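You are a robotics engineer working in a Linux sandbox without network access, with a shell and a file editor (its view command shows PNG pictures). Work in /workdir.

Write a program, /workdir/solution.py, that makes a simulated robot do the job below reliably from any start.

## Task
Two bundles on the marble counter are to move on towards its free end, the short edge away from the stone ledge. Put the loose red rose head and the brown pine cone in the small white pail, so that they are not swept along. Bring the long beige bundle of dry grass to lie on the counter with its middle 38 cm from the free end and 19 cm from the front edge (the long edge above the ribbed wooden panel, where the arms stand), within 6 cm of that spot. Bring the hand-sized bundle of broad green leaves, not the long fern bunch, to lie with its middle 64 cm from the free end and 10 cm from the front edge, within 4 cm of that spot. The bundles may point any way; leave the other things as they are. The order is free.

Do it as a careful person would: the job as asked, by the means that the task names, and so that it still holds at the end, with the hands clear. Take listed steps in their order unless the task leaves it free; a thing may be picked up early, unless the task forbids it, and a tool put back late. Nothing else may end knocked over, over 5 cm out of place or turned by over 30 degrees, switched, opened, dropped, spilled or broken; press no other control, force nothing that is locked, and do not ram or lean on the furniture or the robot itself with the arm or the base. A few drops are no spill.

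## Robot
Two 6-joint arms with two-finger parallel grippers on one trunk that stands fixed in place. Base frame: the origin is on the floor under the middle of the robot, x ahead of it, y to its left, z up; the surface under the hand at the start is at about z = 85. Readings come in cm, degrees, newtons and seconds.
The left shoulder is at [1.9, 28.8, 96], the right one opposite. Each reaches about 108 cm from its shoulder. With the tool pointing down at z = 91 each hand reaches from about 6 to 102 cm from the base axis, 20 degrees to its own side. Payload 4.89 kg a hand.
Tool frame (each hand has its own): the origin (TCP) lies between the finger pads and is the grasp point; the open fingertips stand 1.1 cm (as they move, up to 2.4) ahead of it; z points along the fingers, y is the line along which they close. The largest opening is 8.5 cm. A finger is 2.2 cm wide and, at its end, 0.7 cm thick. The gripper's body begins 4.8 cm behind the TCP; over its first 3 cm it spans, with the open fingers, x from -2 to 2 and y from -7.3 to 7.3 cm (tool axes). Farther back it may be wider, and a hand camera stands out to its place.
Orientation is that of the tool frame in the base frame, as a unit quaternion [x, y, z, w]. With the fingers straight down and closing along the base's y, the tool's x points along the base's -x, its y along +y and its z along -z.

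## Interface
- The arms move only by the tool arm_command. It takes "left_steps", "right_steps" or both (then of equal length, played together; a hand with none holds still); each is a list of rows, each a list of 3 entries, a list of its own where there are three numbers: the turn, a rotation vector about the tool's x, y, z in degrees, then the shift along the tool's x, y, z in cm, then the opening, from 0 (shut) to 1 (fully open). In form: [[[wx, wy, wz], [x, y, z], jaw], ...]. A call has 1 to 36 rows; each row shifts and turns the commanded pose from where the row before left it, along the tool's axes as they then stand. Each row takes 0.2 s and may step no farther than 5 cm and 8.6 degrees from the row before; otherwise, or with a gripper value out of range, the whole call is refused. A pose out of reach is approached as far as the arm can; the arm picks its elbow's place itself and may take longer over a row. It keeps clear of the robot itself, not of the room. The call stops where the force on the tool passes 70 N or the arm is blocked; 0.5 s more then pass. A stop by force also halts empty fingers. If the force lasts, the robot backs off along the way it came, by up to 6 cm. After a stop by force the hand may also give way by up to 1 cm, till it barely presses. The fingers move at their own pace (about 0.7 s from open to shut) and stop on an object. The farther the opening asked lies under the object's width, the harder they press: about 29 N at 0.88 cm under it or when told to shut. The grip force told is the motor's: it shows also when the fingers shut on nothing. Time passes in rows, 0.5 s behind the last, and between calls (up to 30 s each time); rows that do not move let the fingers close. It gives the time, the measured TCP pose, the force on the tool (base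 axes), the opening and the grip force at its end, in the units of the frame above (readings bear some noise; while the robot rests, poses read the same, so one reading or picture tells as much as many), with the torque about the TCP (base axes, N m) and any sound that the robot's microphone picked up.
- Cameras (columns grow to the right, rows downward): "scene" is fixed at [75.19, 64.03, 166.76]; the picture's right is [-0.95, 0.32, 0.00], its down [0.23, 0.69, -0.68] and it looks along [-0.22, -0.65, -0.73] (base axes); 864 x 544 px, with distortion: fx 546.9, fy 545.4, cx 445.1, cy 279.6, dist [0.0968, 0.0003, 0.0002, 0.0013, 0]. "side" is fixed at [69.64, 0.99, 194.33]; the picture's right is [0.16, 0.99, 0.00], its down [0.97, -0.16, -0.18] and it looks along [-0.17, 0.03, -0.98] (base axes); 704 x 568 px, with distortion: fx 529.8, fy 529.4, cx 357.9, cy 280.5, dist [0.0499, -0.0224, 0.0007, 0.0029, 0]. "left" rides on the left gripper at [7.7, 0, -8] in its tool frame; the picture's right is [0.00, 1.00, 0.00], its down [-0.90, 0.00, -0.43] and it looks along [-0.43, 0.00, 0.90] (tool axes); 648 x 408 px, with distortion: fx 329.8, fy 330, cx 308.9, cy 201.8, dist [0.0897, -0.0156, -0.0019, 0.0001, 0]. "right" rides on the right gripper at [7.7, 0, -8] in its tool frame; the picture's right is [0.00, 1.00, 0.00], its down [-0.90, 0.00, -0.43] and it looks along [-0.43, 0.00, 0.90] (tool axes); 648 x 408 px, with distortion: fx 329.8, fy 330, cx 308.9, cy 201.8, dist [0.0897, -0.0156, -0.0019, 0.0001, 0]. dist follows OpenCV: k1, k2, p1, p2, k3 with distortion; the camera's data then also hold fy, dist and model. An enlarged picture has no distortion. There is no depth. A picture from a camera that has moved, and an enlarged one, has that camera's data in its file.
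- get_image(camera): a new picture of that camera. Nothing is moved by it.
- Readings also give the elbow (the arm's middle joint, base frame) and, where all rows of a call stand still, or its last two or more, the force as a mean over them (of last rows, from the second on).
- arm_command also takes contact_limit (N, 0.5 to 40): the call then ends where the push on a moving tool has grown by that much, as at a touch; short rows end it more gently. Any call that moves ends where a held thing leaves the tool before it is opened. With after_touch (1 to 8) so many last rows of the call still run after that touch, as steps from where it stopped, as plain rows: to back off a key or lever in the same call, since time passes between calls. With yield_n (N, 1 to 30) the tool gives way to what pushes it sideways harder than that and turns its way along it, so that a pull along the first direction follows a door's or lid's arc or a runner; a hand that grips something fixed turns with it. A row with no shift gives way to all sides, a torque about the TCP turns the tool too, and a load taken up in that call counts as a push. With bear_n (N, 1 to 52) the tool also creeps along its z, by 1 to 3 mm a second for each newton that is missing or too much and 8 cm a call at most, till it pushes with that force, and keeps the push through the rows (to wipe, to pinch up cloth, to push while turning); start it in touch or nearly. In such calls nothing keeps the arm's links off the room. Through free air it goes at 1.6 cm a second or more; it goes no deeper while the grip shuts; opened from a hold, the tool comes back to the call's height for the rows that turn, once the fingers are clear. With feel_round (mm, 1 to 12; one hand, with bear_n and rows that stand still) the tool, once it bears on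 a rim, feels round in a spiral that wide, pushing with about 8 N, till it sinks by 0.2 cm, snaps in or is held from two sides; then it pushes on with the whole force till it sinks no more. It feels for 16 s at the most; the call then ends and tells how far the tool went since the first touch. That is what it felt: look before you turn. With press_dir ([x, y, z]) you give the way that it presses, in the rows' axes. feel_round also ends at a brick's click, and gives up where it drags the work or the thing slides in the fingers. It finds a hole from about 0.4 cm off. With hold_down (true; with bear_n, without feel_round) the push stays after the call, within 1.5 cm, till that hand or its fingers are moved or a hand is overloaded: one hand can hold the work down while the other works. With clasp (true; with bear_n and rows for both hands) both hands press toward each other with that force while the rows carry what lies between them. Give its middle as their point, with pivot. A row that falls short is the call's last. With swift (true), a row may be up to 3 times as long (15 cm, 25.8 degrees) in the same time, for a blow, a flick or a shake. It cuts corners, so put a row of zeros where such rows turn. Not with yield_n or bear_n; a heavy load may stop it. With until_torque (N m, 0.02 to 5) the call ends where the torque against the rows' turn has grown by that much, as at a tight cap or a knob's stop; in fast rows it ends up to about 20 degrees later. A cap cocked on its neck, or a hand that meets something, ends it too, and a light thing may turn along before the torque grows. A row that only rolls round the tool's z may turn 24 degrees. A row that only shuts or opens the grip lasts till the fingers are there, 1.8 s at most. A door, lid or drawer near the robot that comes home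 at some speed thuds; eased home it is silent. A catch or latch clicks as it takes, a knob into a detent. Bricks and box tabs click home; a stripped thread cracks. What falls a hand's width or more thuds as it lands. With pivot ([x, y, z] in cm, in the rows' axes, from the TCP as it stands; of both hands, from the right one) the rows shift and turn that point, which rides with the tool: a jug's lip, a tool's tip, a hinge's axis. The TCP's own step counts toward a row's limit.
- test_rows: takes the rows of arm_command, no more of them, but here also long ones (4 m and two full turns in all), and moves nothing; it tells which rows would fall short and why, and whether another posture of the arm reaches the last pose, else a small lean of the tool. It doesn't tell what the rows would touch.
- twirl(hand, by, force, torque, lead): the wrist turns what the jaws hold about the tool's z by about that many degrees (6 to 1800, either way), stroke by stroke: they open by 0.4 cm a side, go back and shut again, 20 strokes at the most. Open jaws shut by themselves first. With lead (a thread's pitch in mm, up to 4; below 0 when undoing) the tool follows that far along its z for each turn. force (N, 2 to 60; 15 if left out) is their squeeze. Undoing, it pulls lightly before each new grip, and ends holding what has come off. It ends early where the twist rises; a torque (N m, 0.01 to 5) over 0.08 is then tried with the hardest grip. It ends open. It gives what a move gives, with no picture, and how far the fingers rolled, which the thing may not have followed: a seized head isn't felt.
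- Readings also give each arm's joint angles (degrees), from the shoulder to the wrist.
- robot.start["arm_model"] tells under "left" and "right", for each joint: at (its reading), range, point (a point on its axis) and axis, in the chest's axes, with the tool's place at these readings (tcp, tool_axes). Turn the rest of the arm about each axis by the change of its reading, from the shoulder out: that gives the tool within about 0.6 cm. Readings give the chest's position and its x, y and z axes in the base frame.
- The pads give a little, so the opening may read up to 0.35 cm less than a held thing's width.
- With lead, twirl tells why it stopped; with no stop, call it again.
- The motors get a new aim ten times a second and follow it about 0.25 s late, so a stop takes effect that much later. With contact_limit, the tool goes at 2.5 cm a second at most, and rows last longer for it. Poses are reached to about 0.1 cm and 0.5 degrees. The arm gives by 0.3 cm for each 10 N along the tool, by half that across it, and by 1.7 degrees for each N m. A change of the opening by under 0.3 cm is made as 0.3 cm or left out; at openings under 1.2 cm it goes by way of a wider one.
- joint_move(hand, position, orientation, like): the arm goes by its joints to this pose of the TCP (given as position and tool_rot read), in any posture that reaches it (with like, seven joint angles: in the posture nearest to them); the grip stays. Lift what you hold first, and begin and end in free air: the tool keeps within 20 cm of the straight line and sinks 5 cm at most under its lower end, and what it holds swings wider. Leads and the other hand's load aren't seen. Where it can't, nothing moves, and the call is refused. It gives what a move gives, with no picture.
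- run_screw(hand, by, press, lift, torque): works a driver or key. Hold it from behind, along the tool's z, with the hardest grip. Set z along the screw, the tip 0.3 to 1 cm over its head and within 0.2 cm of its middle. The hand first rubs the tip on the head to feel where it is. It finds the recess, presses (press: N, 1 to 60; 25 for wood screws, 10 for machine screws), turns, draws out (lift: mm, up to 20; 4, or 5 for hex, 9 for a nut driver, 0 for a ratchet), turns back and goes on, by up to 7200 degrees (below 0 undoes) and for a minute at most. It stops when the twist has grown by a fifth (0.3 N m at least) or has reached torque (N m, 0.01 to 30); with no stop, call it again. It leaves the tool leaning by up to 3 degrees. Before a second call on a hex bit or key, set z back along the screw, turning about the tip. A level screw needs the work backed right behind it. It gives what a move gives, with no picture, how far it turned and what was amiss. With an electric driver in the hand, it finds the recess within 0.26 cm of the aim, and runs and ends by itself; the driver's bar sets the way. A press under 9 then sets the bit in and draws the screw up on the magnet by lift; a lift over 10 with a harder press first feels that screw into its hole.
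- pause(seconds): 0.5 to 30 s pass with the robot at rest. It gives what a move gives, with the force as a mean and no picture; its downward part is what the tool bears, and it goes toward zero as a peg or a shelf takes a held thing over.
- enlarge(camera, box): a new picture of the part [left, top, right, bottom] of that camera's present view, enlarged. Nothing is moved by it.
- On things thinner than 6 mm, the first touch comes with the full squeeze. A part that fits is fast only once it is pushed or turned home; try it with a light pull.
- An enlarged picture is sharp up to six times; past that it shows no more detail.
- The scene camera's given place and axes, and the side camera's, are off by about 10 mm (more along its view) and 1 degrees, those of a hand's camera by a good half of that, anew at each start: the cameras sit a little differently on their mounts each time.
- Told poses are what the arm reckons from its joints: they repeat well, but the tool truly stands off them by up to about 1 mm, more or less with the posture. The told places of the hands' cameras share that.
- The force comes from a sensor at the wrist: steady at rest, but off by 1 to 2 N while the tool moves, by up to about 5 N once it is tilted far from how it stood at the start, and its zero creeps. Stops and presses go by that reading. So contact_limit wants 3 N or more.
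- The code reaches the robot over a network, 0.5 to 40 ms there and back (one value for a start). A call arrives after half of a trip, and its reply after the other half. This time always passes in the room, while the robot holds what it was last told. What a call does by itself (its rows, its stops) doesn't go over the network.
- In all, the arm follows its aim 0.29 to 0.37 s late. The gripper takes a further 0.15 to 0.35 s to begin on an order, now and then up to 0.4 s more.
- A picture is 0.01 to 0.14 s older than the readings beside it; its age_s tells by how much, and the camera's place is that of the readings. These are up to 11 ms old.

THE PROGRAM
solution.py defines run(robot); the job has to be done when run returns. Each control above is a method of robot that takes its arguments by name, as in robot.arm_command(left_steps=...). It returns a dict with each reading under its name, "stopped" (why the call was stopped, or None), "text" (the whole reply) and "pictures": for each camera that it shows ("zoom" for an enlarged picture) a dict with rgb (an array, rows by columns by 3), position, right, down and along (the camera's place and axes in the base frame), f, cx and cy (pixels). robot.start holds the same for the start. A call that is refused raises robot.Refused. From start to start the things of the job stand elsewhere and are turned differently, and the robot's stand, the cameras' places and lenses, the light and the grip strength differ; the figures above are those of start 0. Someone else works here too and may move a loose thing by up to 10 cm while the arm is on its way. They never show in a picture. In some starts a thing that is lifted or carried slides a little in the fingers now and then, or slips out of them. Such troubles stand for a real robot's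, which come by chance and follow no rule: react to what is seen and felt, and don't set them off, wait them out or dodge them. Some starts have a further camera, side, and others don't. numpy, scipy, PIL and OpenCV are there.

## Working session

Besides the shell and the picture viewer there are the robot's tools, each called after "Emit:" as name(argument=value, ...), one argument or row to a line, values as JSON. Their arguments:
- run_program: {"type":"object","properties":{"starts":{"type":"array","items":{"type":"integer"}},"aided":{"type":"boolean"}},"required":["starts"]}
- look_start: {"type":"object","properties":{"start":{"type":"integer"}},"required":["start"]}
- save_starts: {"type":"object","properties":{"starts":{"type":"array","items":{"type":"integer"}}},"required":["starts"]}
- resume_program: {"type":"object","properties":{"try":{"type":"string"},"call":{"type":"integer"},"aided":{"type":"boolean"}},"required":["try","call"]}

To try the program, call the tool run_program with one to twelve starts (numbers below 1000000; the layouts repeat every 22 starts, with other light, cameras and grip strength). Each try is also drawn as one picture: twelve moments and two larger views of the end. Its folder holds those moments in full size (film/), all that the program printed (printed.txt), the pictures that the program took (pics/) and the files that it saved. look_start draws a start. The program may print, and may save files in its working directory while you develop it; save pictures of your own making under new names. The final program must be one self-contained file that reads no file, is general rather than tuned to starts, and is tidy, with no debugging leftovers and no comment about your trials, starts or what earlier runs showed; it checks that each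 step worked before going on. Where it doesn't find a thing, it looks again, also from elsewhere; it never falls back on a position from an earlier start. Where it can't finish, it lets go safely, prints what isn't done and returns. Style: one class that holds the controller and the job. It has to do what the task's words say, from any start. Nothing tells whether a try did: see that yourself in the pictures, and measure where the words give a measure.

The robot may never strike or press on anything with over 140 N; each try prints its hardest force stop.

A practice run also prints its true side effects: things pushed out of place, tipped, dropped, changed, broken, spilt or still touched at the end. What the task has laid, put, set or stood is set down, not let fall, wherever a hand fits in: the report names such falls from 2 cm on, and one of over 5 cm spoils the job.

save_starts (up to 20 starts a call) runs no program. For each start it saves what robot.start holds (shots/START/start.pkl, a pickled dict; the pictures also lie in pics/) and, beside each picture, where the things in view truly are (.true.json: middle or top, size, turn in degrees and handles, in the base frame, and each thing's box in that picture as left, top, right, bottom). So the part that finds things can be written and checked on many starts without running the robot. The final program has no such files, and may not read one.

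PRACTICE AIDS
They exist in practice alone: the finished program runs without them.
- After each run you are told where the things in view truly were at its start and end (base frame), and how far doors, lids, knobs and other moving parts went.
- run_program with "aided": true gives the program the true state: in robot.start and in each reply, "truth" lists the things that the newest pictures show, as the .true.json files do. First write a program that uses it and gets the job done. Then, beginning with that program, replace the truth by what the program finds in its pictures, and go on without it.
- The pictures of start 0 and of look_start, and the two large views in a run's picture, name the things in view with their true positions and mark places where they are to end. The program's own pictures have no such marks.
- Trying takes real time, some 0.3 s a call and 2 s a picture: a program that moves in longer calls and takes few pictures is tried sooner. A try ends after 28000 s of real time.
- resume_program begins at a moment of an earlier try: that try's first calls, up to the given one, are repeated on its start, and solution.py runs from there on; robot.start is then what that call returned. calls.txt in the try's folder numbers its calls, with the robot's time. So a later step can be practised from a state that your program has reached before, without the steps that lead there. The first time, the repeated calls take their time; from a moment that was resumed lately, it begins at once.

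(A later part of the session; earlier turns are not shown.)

Emit:
run_program(
  starts=[6011,6012,6013,6014,6015,6016,6017,6018,6019,6020,6021],
  aided=false,
)

```text
start 6011: the program ran to its end; ended at 263 s after 189 calls; force stops 0; side effects: none; picture: runs/047_start6011/film.png
truly, at the start (base frame, cm): rose head middle [33.8, 2.8, 86.7], turned -142.0 degrees; dye pail middle [84.8, -18.3, 92.5], turned -145.0 degrees; pine cone middle [77.3, 5.5, 87.8], turned -98.0 degrees; dry grass bundle middle [57.0, 3.0, 87.7], turned 0.0 degrees; marble counter top [44.0, 10.0, 85.0], turned -90.0 degrees; bundle of washed leaves middle [39.1, -20.4, 86.7], turned 94.0 degrees; fern bunch middle [47.0, -43.2, 89.4], turned -90.0 degrees
truly, at the end (base frame, cm): rose head middle [88.0, -17.4, 87.1], turned -125.0 degrees; dye pail middle [84.8, -18.3, 92.5], turned -145.0 degrees; pine cone middle [84.0, -17.6, 88.2], turned -93.0 degrees; dry grass bundle middle [48.1, 22.4, 87.7], turned 15.0 degrees; marble counter top [44.0, 10.0, 85.0], turned -90.0 degrees; bundle of washed leaves middle [40.0, -3.1, 86.7], turned 94.0 degrees; fern bunch middle [47.0, -43.2, 89.4], turned -90.0 degrees; rose petal middle [31.5, -46.3, 85.1], turned 110.0 degrees; rose petal middle [57.2, 60.2, 85.2], turned -100.0 degrees
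truly, parts that move: blue tape dispenser roll turns from 0 (shut) to 360 (open) degrees: -0 at the start, -0 to -0 on the way, -0 at the end; blue small tape dispenser roll turns from 0 (shut) to 360 (open) degrees: -0 at the start, -0 to -0 on the way, -0 at the end
Done.

start 6012: the program ran to its end; ended at 336 s after 236 calls; force stops 0; side effects: none; picture: runs/047_start6012/film.png
truly, at the start (base frame, cm): rose head middle [37.3, 17.7, 86.7], turned -174.0 degrees; dye pail middle [92.6, -9.3, 92.5], turned -111.0 degrees; pine cone middle [73.4, 16.3, 87.8], turned 65.0 degrees; dry grass bundle middle [62.0, 8.0, 87.7], turned 0.0 degrees; marble counter top [49.0, 15.0, 85.0], turned -90.0 degrees; bundle of washed leaves middle [45.4, -17.7, 86.7], turned 0.0 degrees; fern bunch middle [52.0, -38.2, 89.4], turned -90.0 degrees; posy in blue paper middle [94.4, -45.3, 95.8], turned -90.0 degrees; rose petal middle [36.6, -41.3, 85.1], turned 110.0 degrees
truly, at the end (base frame, cm): rose head middle [94.0, -6.3, 87.1], turned 130.0 degrees; dye pail middle [92.5, -9.3, 92.5], turned -111.0 degrees; pine cone middle [92.6, -10.6, 86.8], turned 39.0 degrees; dry grass bundle middle [53.1, 27.4, 87.7], turned 14.0 degrees; marble counter top [49.0, 15.0, 85.0], turned -90.0 degrees; bundle of washed leaves middle [45.6, 1.4, 86.7], turned 3.0 degrees; fern bunch middle [52.0, -38.2, 89.4], turned -90.0 degrees; rose petal middle [36.6, -41.3, 85.1], turned 110.0 degrees
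truly, parts that move: blue tape dispenser roll turns from 0 (shut) to 360 (open) degrees: -0 at the start, -0 to -0 on the way, -0 at the end; blue small tape dispenser roll turns from 0 (shut) to 360 (open) degrees: -0 at the start, -0 to -0 on the way, -0 at the end
stow cone: it slipped in the fingers
Done.

start 6013: the program ran to its end; ended at 298 s after 218 calls; force stops 0; side effects: none; picture: runs/047_start6013/film.png
truly, at the start (base frame, cm): rose head middle [48.7, 4.1, 86.7], turned -108.0 degrees; dye pail middle [85.6, -21.4, 92.5], turned 86.0 degrees; pine cone middle [79.8, -7.3, 87.8], turned -103.0 degrees; dry grass bundle middle [67.5, 8.5, 87.7], turned 178.0 degrees; marble counter top [54.0, 5.0, 85.0], turned -90.0 degrees; bundle of washed leaves middle [52.1, -25.9, 86.7], turned -170.0 degrees
truly, at the end (base frame, cm): rose head middle [87.4, -21.4, 87.3], turned -71.0 degrees; dye pail middle [85.6, -21.4, 92.5], turned 86.0 degrees; pine cone middle [85.2, -18.3, 88.2], turned -32.0 degrees; dry grass bundle middle [60.0, 18.5, 87.7], turned -171.0 degrees; marble counter top [54.0, 5.0, 85.0], turned -90.0 degrees; bundle of washed leaves middle [49.9, -8.6, 86.7], turned -170.0 degrees; rose petal middle [41.6, -51.3, 85.1], turned 110.0 degrees; fern bunch middle [57.0, -48.2, 89.4], turned -90.0 degrees
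truly, parts that move: blue tape dispenser roll turns from 0 (shut) to 360 (open) degrees: -0 at the start, -0 to -0 on the way, -0 at the end; blue small tape dispenser roll turns from 0 (shut) to 360 (open) degrees: -0 at the start, -0 to -0 on the way, -0 at the end
stow cone: it has moved
Done.

start 6014: the program ran to its end; ended at 401 s after 281 calls; force stops 0; side effects: none; picture: runs/047_start6014/film.png
truly, at the start (base frame, cm): rose head middle [48.3, 2.7, 86.7], turned 125.0 degrees; dye pail middle [80.6, 4.6, 92.5], turned -37.0 degrees; pine cone middle [80.1, -12.1, 87.8], turned -80.0 degrees; dry grass bundle middle [62.0, 3.0, 87.7], turned 0.0 degrees; marble counter top [49.0, 10.0, 85.0], turned -90.0 degrees; bundle of washed leaves middle [45.4, -22.7, 86.7], turned 0.0 degrees; fern bunch middle [52.0, -43.2, 89.4], turned -90.0 degrees
truly, at the end (base frame, cm): rose head middle [78.9, 7.4, 87.0], turned -163.0 degrees; dye pail middle [80.6, 4.6, 92.5], turned -37.0 degrees; pine cone middle [82.1, 4.0, 86.8], turned 65.0 degrees; dry grass bundle middle [53.4, 21.9, 87.7], turned 15.0 degrees; marble counter top [49.0, 10.0, 85.0], turned -90.0 degrees; bundle of washed leaves middle [45.5, -3.5, 86.7], turned 1.0 degrees; fern bunch middle [52.0, -43.2, 89.4], turned -90.0 degrees; rose petal middle [36.5, -46.3, 85.1], turned 110.0 degrees; rose petal middle [62.2, 60.2, 85.2], turned -100.0 degrees
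truly, parts that move: blue tape dispenser roll turns from 0 (shut) to 360 (open) degrees: -0 at the start, -0 to -0 on the way, -0 at the end; blue small tape dispenser roll turns from 0 (shut) to 360 (open) degrees: -0 at the start, -0 to -0 on the way, -0 at the end
stow cone: it slipped in the fingers
stow cone: it slipped in the fingers
Done.

start 6015: the program ran to its end; ended at 272 s after 190 calls; force stops 0; side effects: none; picture: runs/047_start6015/film.png
truly, at the start (base frame, cm): rose head middle [44.3, -5.5, 86.7], turned 40.0 degrees; dye pail middle [79.6, -3.6, 92.5], turned -10.0 degrees; pine cone middle [71.7, 9.3, 87.8], turned -16.0 degrees; dry grass bundle middle [57.0, 8.0, 87.7], turned 0.0 degrees; marble counter top [44.0, 15.0, 85.0], turned -90.0 degrees; bundle of washed leaves middle [41.6, -16.4, 86.7], turned -171.0 degrees; fern bunch middle [47.0, -38.2, 89.4], turned -90.0 degrees
truly, at the end (base frame, cm): rose head middle [79.1, -7.2, 87.3], turned -133.0 degrees; dye pail middle [79.7, -3.7, 92.5], turned -10.0 degrees; pine cone middle [81.4, -4.3, 88.2], turned -12.0 degrees; dry grass bundle middle [48.0, 27.7, 87.7], turned 16.0 degrees; marble counter top [44.0, 15.0, 85.0], turned -90.0 degrees; bundle of washed leaves middle [39.4, 2.4, 86.7], turned -171.0 degrees; fern bunch middle [47.0, -38.2, 89.4], turned -90.0 degrees; rose petal middle [31.5, -41.3, 85.1], turned 110.0 degrees; rose petal middle [57.2, 65.2, 85.2], turned -100.0 degrees
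truly, parts that move: blue tape dispenser roll turns from 0 (shut) to 360 (open) degrees: -0 at the start, -0 to -0 on the way, -0 at the end; blue small tape dispenser roll turns from 0 (shut) to 360 (open) degrees: -0 at the start, -0 to -0 on the way, -0 at the end
Done.

start 6016: the program ran to its end; ended at 279 s after 195 calls; force stops 0; side effects: none; picture: runs/047_start6016/film.png
truly, at the start (base frame, cm): rose head middle [35.9, 6.9, 86.7], turned 89.0 degrees; dye pail middle [94.1, -8.3, 92.5], turned -164.0 degrees; pine cone middle [70.3, -4.3, 87.8], turned -47.0 degrees; dry grass bundle middle [57.0, 3.0, 87.7], turned 0.0 degrees; marble counter top [44.0, 10.0, 85.0], turned -90.0 degrees; bundle of washed leaves middle [40.4, -22.7, 86.7], turned 0.0 degrees
truly, at the end (base frame, cm): rose head middle [92.0, -9.9, 87.3], turned -2.0 degrees; dye pail middle [94.2, -8.3, 92.5], turned -164.0 degrees; pine cone middle [93.3, -6.5, 88.2], turned -34.0 degrees; dry grass bundle middle [48.3, 22.3, 87.7], turned 16.0 degrees; marble counter top [44.0, 10.0, 85.0], turned -90.0 degrees; bundle of washed leaves middle [40.3, -3.4, 86.7], turned 4.0 degrees; fern bunch middle [47.0, -43.2, 89.4], turned -90.0 degrees; rose petal middle [31.5, -46.3, 85.1], turned 110.0 degrees; rose petal middle [57.2, 60.2, 85.2], turned -100.0 degrees
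truly, parts that move: blue tape dispenser roll turns from 0 (shut) to 360 (open) degrees: -0 at the start, -0 to -0 on the way, -0 at the end; blue small tape dispenser roll turns from 0 (shut) to 360 (open) degrees: -0 at the start, -0 to -0 on the way, -0 at the end
Done.

start 6017: the program ran to its end; ended at 253 s after 185 calls; force stops 0; side effects: none; picture: runs/047_start6017/film.png
truly, at the start (base frame, cm): rose head middle [54.6, -15.3, 86.7], turned 158.0 degrees; dye pail middle [87.7, -25.7, 92.5], turned 90.0 degrees; pine cone middle [82.1, -7.5, 87.8], turned 144.0 degrees; dry grass bundle middle [67.0, -2.0, 87.7], turned 0.0 degrees; marble counter top [54.0, 5.0, 85.0], turned -90.0 degrees; bundle of washed leaves middle [50.4, -27.7, 86.7], turned 0.0 degrees
truly, at the end (base frame, cm): rose head middle [85.1, -23.0, 86.9], turned -150.0 degrees; dye pail middle [87.7, -25.7, 92.5], turned 90.0 degrees; pine cone middle [88.4, -25.7, 88.2], turned 134.0 degrees; dry grass bundle middle [58.1, 17.3, 87.7], turned 16.0 degrees; marble counter top [54.0, 5.0, 85.0], turned -90.0 degrees; bundle of washed leaves middle [50.1, -8.6, 86.7], turned 4.0 degrees; rose petal middle [41.5, -51.3, 85.1], turned 110.0 degrees; fern bunch middle [57.0, -48.2, 89.4], turned -90.0 degrees
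truly, parts that move: blue tape dispenser roll turns from 0 (shut) to 360 (open) degrees: -0 at the start, -0 to -0 on the way, -0 at the end; blue small tape dispenser roll turns from 0 (shut) to 360 (open) degrees: -0 at the start, -0 to -0 on the way, -0 at the end
Done.

start 6018: the program ran to its end; ended at 263 s after 189 calls; force stops 0; side effects: none; picture: runs/047_start6018/film.png
truly, at the start (base frame, cm): rose head middle [33.7, 13.9, 86.7], turned 155.0 degrees; dye pail middle [75.6, -16.3, 92.5], turned -158.0 degrees; pine cone middle [76.7, 10.7, 87.8], turned 147.0 degrees; dry grass bundle middle [57.0, 3.0, 87.7], turned 0.0 degrees; marble counter top [44.0, 10.0, 85.0], turned -90.0 degrees; bundle of washed leaves middle [40.4, -22.7, 86.7], turned 0.0 degrees; blue tape dispenser roll middle [75.6, 35.5, 92.1], turned to -0.0 degrees (shut 0.0, open 360.0); fern bunch middle [47.0, -43.2, 89.4], turned -90.0 degrees
truly, at the end (base frame, cm): rose head middle [72.8, -17.3, 86.6], turned 38.0 degrees; dye pail middle [75.6, -16.3, 92.5], turned -158.0 degrees; pine cone middle [76.6, -16.4, 88.2], turned 80.0 degrees; dry grass bundle middle [48.3, 22.6, 87.7], turned 16.0 degrees; marble counter top [44.0, 10.0, 85.0], turned -90.0 degrees; bundle of washed leaves middle [40.3, -3.2, 86.7], turned 6.0 degrees; fern bunch middle [47.0, -43.2, 89.4], turned -90.0 degrees; rose petal middle [31.5, -46.3, 85.1], turned 110.0 degrees; rose petal middle [57.2, 60.2, 85.2], turned -100.0 degrees
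truly, parts that move: blue tape dispenser roll turns from 0 (shut) to 360 (open) degrees: -0 at the start, -0 to -0 on the way, -0 at the end; blue small tape dispenser roll turns from 0 (shut) to 360 (open) degrees: -0 at the start, -0 to -0 on the way, -0 at the end
Done.

start 6019: the program ran to its end; ended at 282 s after 189 calls; force stops 0; side effects: none; picture: runs/047_start6019/film.png
truly, at the start (base frame, cm): rose head middle [38.3, -8.9, 86.7], turned 126.0 degrees; dye pail middle [89.5, -24.9, 92.5], turned -72.0 degrees; pine cone middle [89.8, -7.9, 87.8], turned 16.0 degrees; dry grass bundle middle [62.0, 3.0, 87.7], turned 0.0 degrees; marble counter top [49.0, 10.0, 85.0], turned -90.0 degrees; bundle of washed leaves middle [45.4, -22.7, 86.7], turned 0.0 degrees; fern bunch middle [52.0, -43.2, 89.4], turned -90.0 degrees; blue tape dispenser roll middle [80.6, 35.5, 92.1], turned to -0.0 degrees (shut 0.0, open 360.0); rose petal middle [36.6, -46.3, 85.1], turned 110.0 degrees
truly, at the end (base frame, cm): rose head middle [92.7, -25.9, 87.1], turned 120.0 degrees; dye pail middle [89.5, -24.9, 92.5], turned -72.0 degrees; pine cone middle [88.1, -24.9, 88.2], turned 16.0 degrees; dry grass bundle middle [53.2, 22.5, 87.7], turned 16.0 degrees; marble counter top [49.0, 10.0, 85.0], turned -90.0 degrees; bundle of washed leaves middle [45.2, -3.4, 86.7], turned 4.0 degrees; fern bunch middle [52.0, -43.2, 89.4], turned -90.0 degrees; rose petal middle [36.6, -46.3, 85.1], turned 110.0 degrees; rose petal middle [62.2, 60.3, 85.2], turned -100.0 degrees
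truly, parts that move: blue tape dispenser roll turns from 0 (shut) to 360 (open) degrees: -0 at the start, -0 to -0 on the way, -0 at the end; blue small tape dispenser roll turns from 0 (shut) to 360 (open) degrees: -0 at the start, -0 to -0 on the way, -0 at the end
Done.

start 6020: the program ran to its end; ended at 301 s after 223 calls; force stops 0; side effects: none; picture: runs/047_start6020/film.png
truly, at the start (base frame, cm): rose head middle [45.6, 4.7, 86.7], turned -35.0 degrees; dye pail middle [82.5, -14.8, 92.5], turned -88.0 degrees; pine cone middle [86.5, 2.1, 87.8], turned 148.0 degrees; dry grass bundle middle [62.0, 3.0, 87.7], turned 0.0 degrees; marble counter top [49.0, 10.0, 85.0], turned -90.0 degrees; bundle of washed leaves middle [45.4, -22.7, 86.7], turned 0.0 degrees; fern bunch middle [52.0, -43.2, 89.4], turned -90.0 degrees
truly, at the end (base frame, cm): rose head middle [78.9, -13.6, 87.2], turned -130.0 degrees; dye pail middle [82.5, -14.8, 92.5], turned -88.0 degrees; pine cone middle [84.3, -16.6, 88.2], turned -110.0 degrees; dry grass bundle middle [53.1, 22.8, 87.7], turned 16.0 degrees; marble counter top [49.0, 10.0, 85.0], turned -90.0 degrees; bundle of washed leaves middle [45.1, -2.9, 86.7], turned 7.0 degrees; fern bunch middle [52.0, -43.2, 89.4], turned -90.0 degrees; rose petal middle [36.5, -46.3, 85.1], turned 110.0 degrees; rose petal middle [62.2, 60.2, 85.2], turned -100.0 degrees
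truly, parts that move: blue tape dispenser roll turns from 0 (shut) to 360 (open) degrees: -0 at the start, -0 to -0 on the way, -0 at the end; blue small tape dispenser roll turns from 0 (shut) to 360 (open) degrees: -0 at the start, -0 to -0 on the way, -0 at the end
slide_leaves: the fingers met nothing
Done.

start 6021: the program ran to its end; ended at 269 s after 191 calls; force stops 0; side effects: none; picture: runs/047_start6021/film.png
truly, at the start (base frame, cm): rose head middle [39.3, 9.1, 86.7], turned 31.0 degrees; dye pail middle [86.3, -14.9, 92.5], turned 24.0 degrees; pine cone middle [86.0, 9.4, 87.8], turned 158.0 degrees; dry grass bundle middle [62.0, 3.0, 87.7], turned 0.0 degrees; marble counter top [49.0, 10.0, 85.0], turned -90.0 degrees; bundle of washed leaves middle [45.4, -22.7, 86.7], turned 0.0 degrees
truly, at the end (base frame, cm): rose head middle [85.0, -17.9, 87.1], turned -30.0 degrees; dye pail middle [86.3, -15.1, 92.5], turned 23.0 degrees; pine cone middle [88.3, -14.1, 86.8], turned 35.0 degrees; dry grass bundle middle [53.2, 22.5, 87.7], turned 14.0 degrees; marble counter top [49.0, 10.0, 85.0], turned -90.0 degrees; bundle of washed leaves middle [45.6, -3.5, 86.7], turned 3.0 degrees; fern bunch middle [52.0, -43.2, 89.4], turned -90.0 degrees; rose petal middle [36.6, -46.3, 85.1], turned 110.0 degrees; rose petal middle [62.2, 60.3, 85.2], turned -100.0 degrees
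truly, parts that move: blue tape dispenser roll turns from 0 (shut) to 360 (open) degrees: -0 at the start, -0 to -0 on the way, -0 at the end; blue small tape dispenser roll turns from 0 (shut) to 360 (open) degrees: -0 at the start, -0 to -0 on the way, -0 at the end
Done.
```

```bash
cd /workdir && python3 - <<'E'
from math import dist
# start: counter, pail, rose, cone, grass, leaves (true end places, as reported)
R={6011:((44,10),(84.8,-18.3),(88,-17.4),(84,-17.6),(48.1,22.4),(40,-3.1)),
6012:((49,15),(92.5,-9.3),(94,-6.3),(92.6,-10.6),(53.1,27.4),(45.6,1.4)),
6013:((54,5),(85.6,-21.4),(87.4,-21.4),(85.2,-18.3),(60,18.5),(49.9,-8.6)),
6014:((49,10),(80.6,4.6),(78.9,7.4),(82.1,4),(53.4,21.9),(45.5,-3.5)),
6015:((44,15),(79.7,-3.7),(79.1,-7.2),(81.4,-4.3),(48,27.7),(39.4,2.4)),
6016:((44,10),(94.2,-8.3),(92,-9.9),(93.3,-6.5),(48.3,22.3),(40.3,-3.4)),
6017:((54,5),(87.7,-25.7),(85.1,-23),(88.4,-25.7),(58.1,17.3),(50.1,-8.6)),
6018:((44,10),(75.6,-16.3),(72.8,-17.3),(76.6,-16.4),(48.3,22.6),(40.3,-3.2)),
6019:((49,10),(89.5,-24.9),(92.7,-25.9),(88.1,-24.9),(53.2,22.5),(45.2,-3.4)),
6020:((49,10),(82.5,-14.8),(78.9,-13.6),(84.3,-16.6),(53.1,22.8),(45.1,-2.9)),
6021:((49,10),(86.3,-15.1),(85,-17.9),(88.3,-14.1),(53.2,22.5),(45.6,-3.5))}
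for s,(c,p,r,k,g,l) in R.items():
    print(s,'grass off %.1f  leaves off %.1f  rose from pail axis %.1f  cone %.1f'%(dist(g,(c[0]+5,c[1]+13)),dist(l,(c[0]-4,c[1]-13)),dist(r,p),dist(k,p)))
E
cmp solution.py dev/main_v046.py && echo unchanged
```

```text
6011 grass off 1.1  leaves off 0.1  rose from pail axis 3.3  cone 1.1
6012 grass off 1.1  leaves off 0.8  rose from pail axis 3.4  cone 1.3
6013 grass off 1.1  leaves off 0.6  rose from pail axis 1.8  cone 3.1
6014 grass off 1.3  leaves off 0.7  rose from pail axis 3.3  cone 1.6
6015 grass off 1.0  leaves off 0.7  rose from pail axis 3.6  cone 1.8
6016 grass off 1.0  leaves off 0.5  rose from pail axis 2.7  cone 2.0
6017 grass off 1.1  leaves off 0.6  rose from pail axis 3.7  cone 0.7
6018 grass off 0.8  leaves off 0.4  rose from pail axis 3.0  cone 1.0
6019 grass off 0.9  leaves off 0.4  rose from pail axis 3.4  cone 1.4
6020 grass off 0.9  leaves off 0.1  rose from pail axis 3.8  cone 2.5
6021 grass off 0.9  leaves off 0.8  rose from pail axis 3.1  cone 2.2
unchanged
```

View /workdir/runs/047_start6014/film.png

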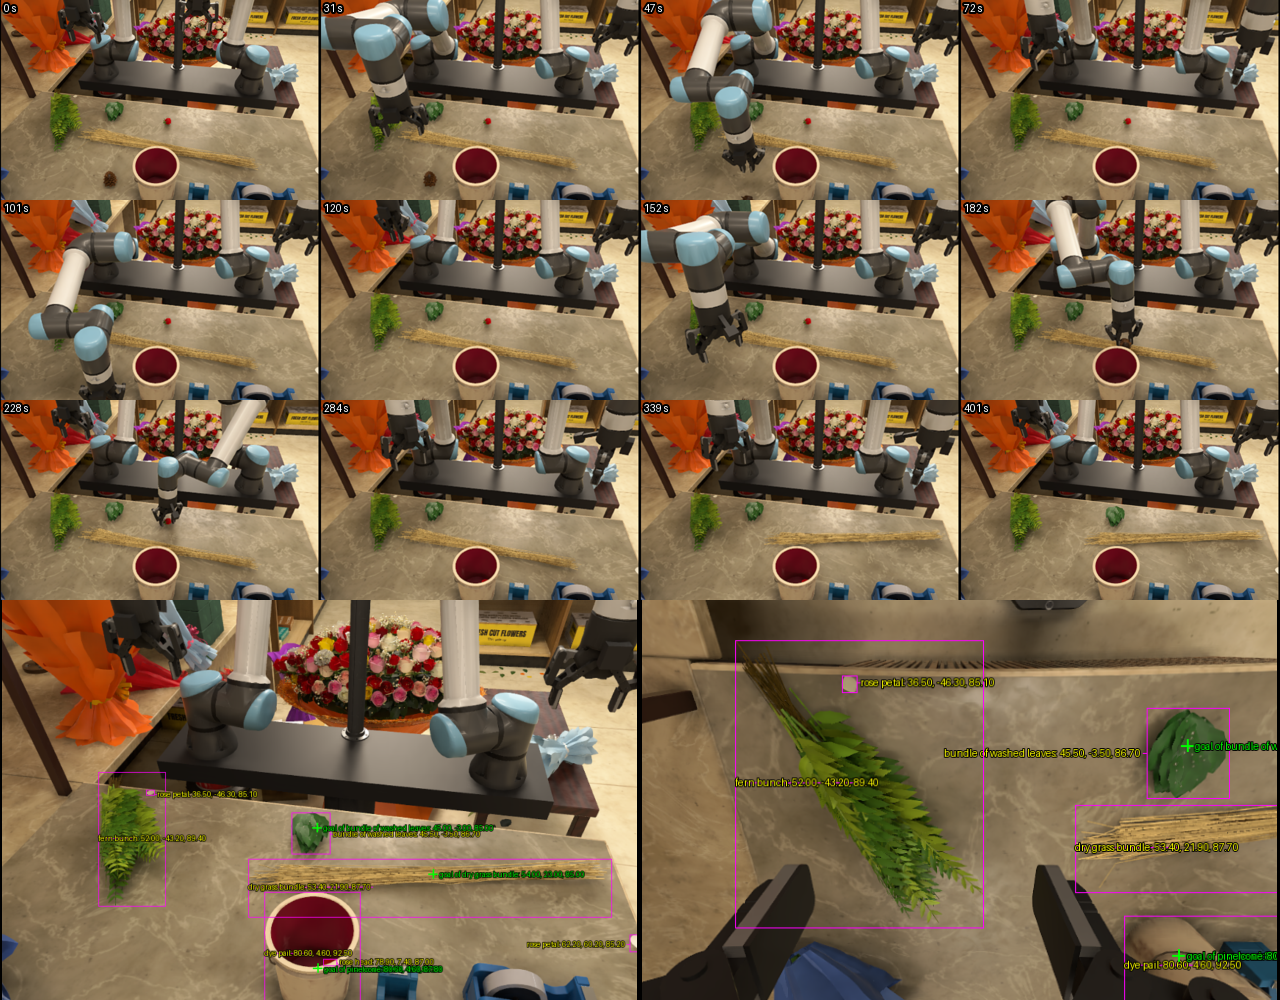

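View /workdir/runs/047_start6012/film.png

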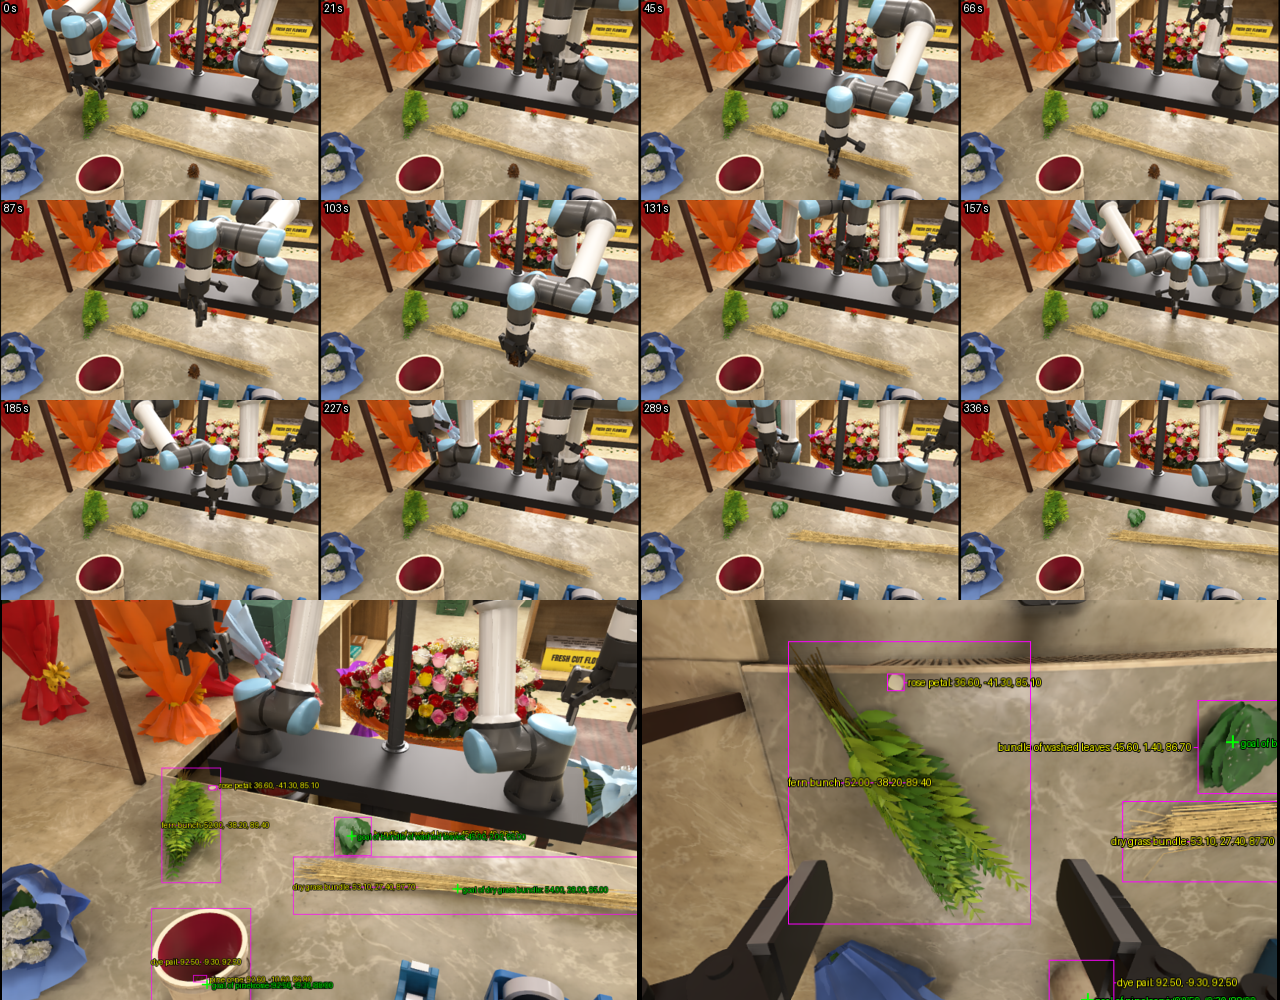

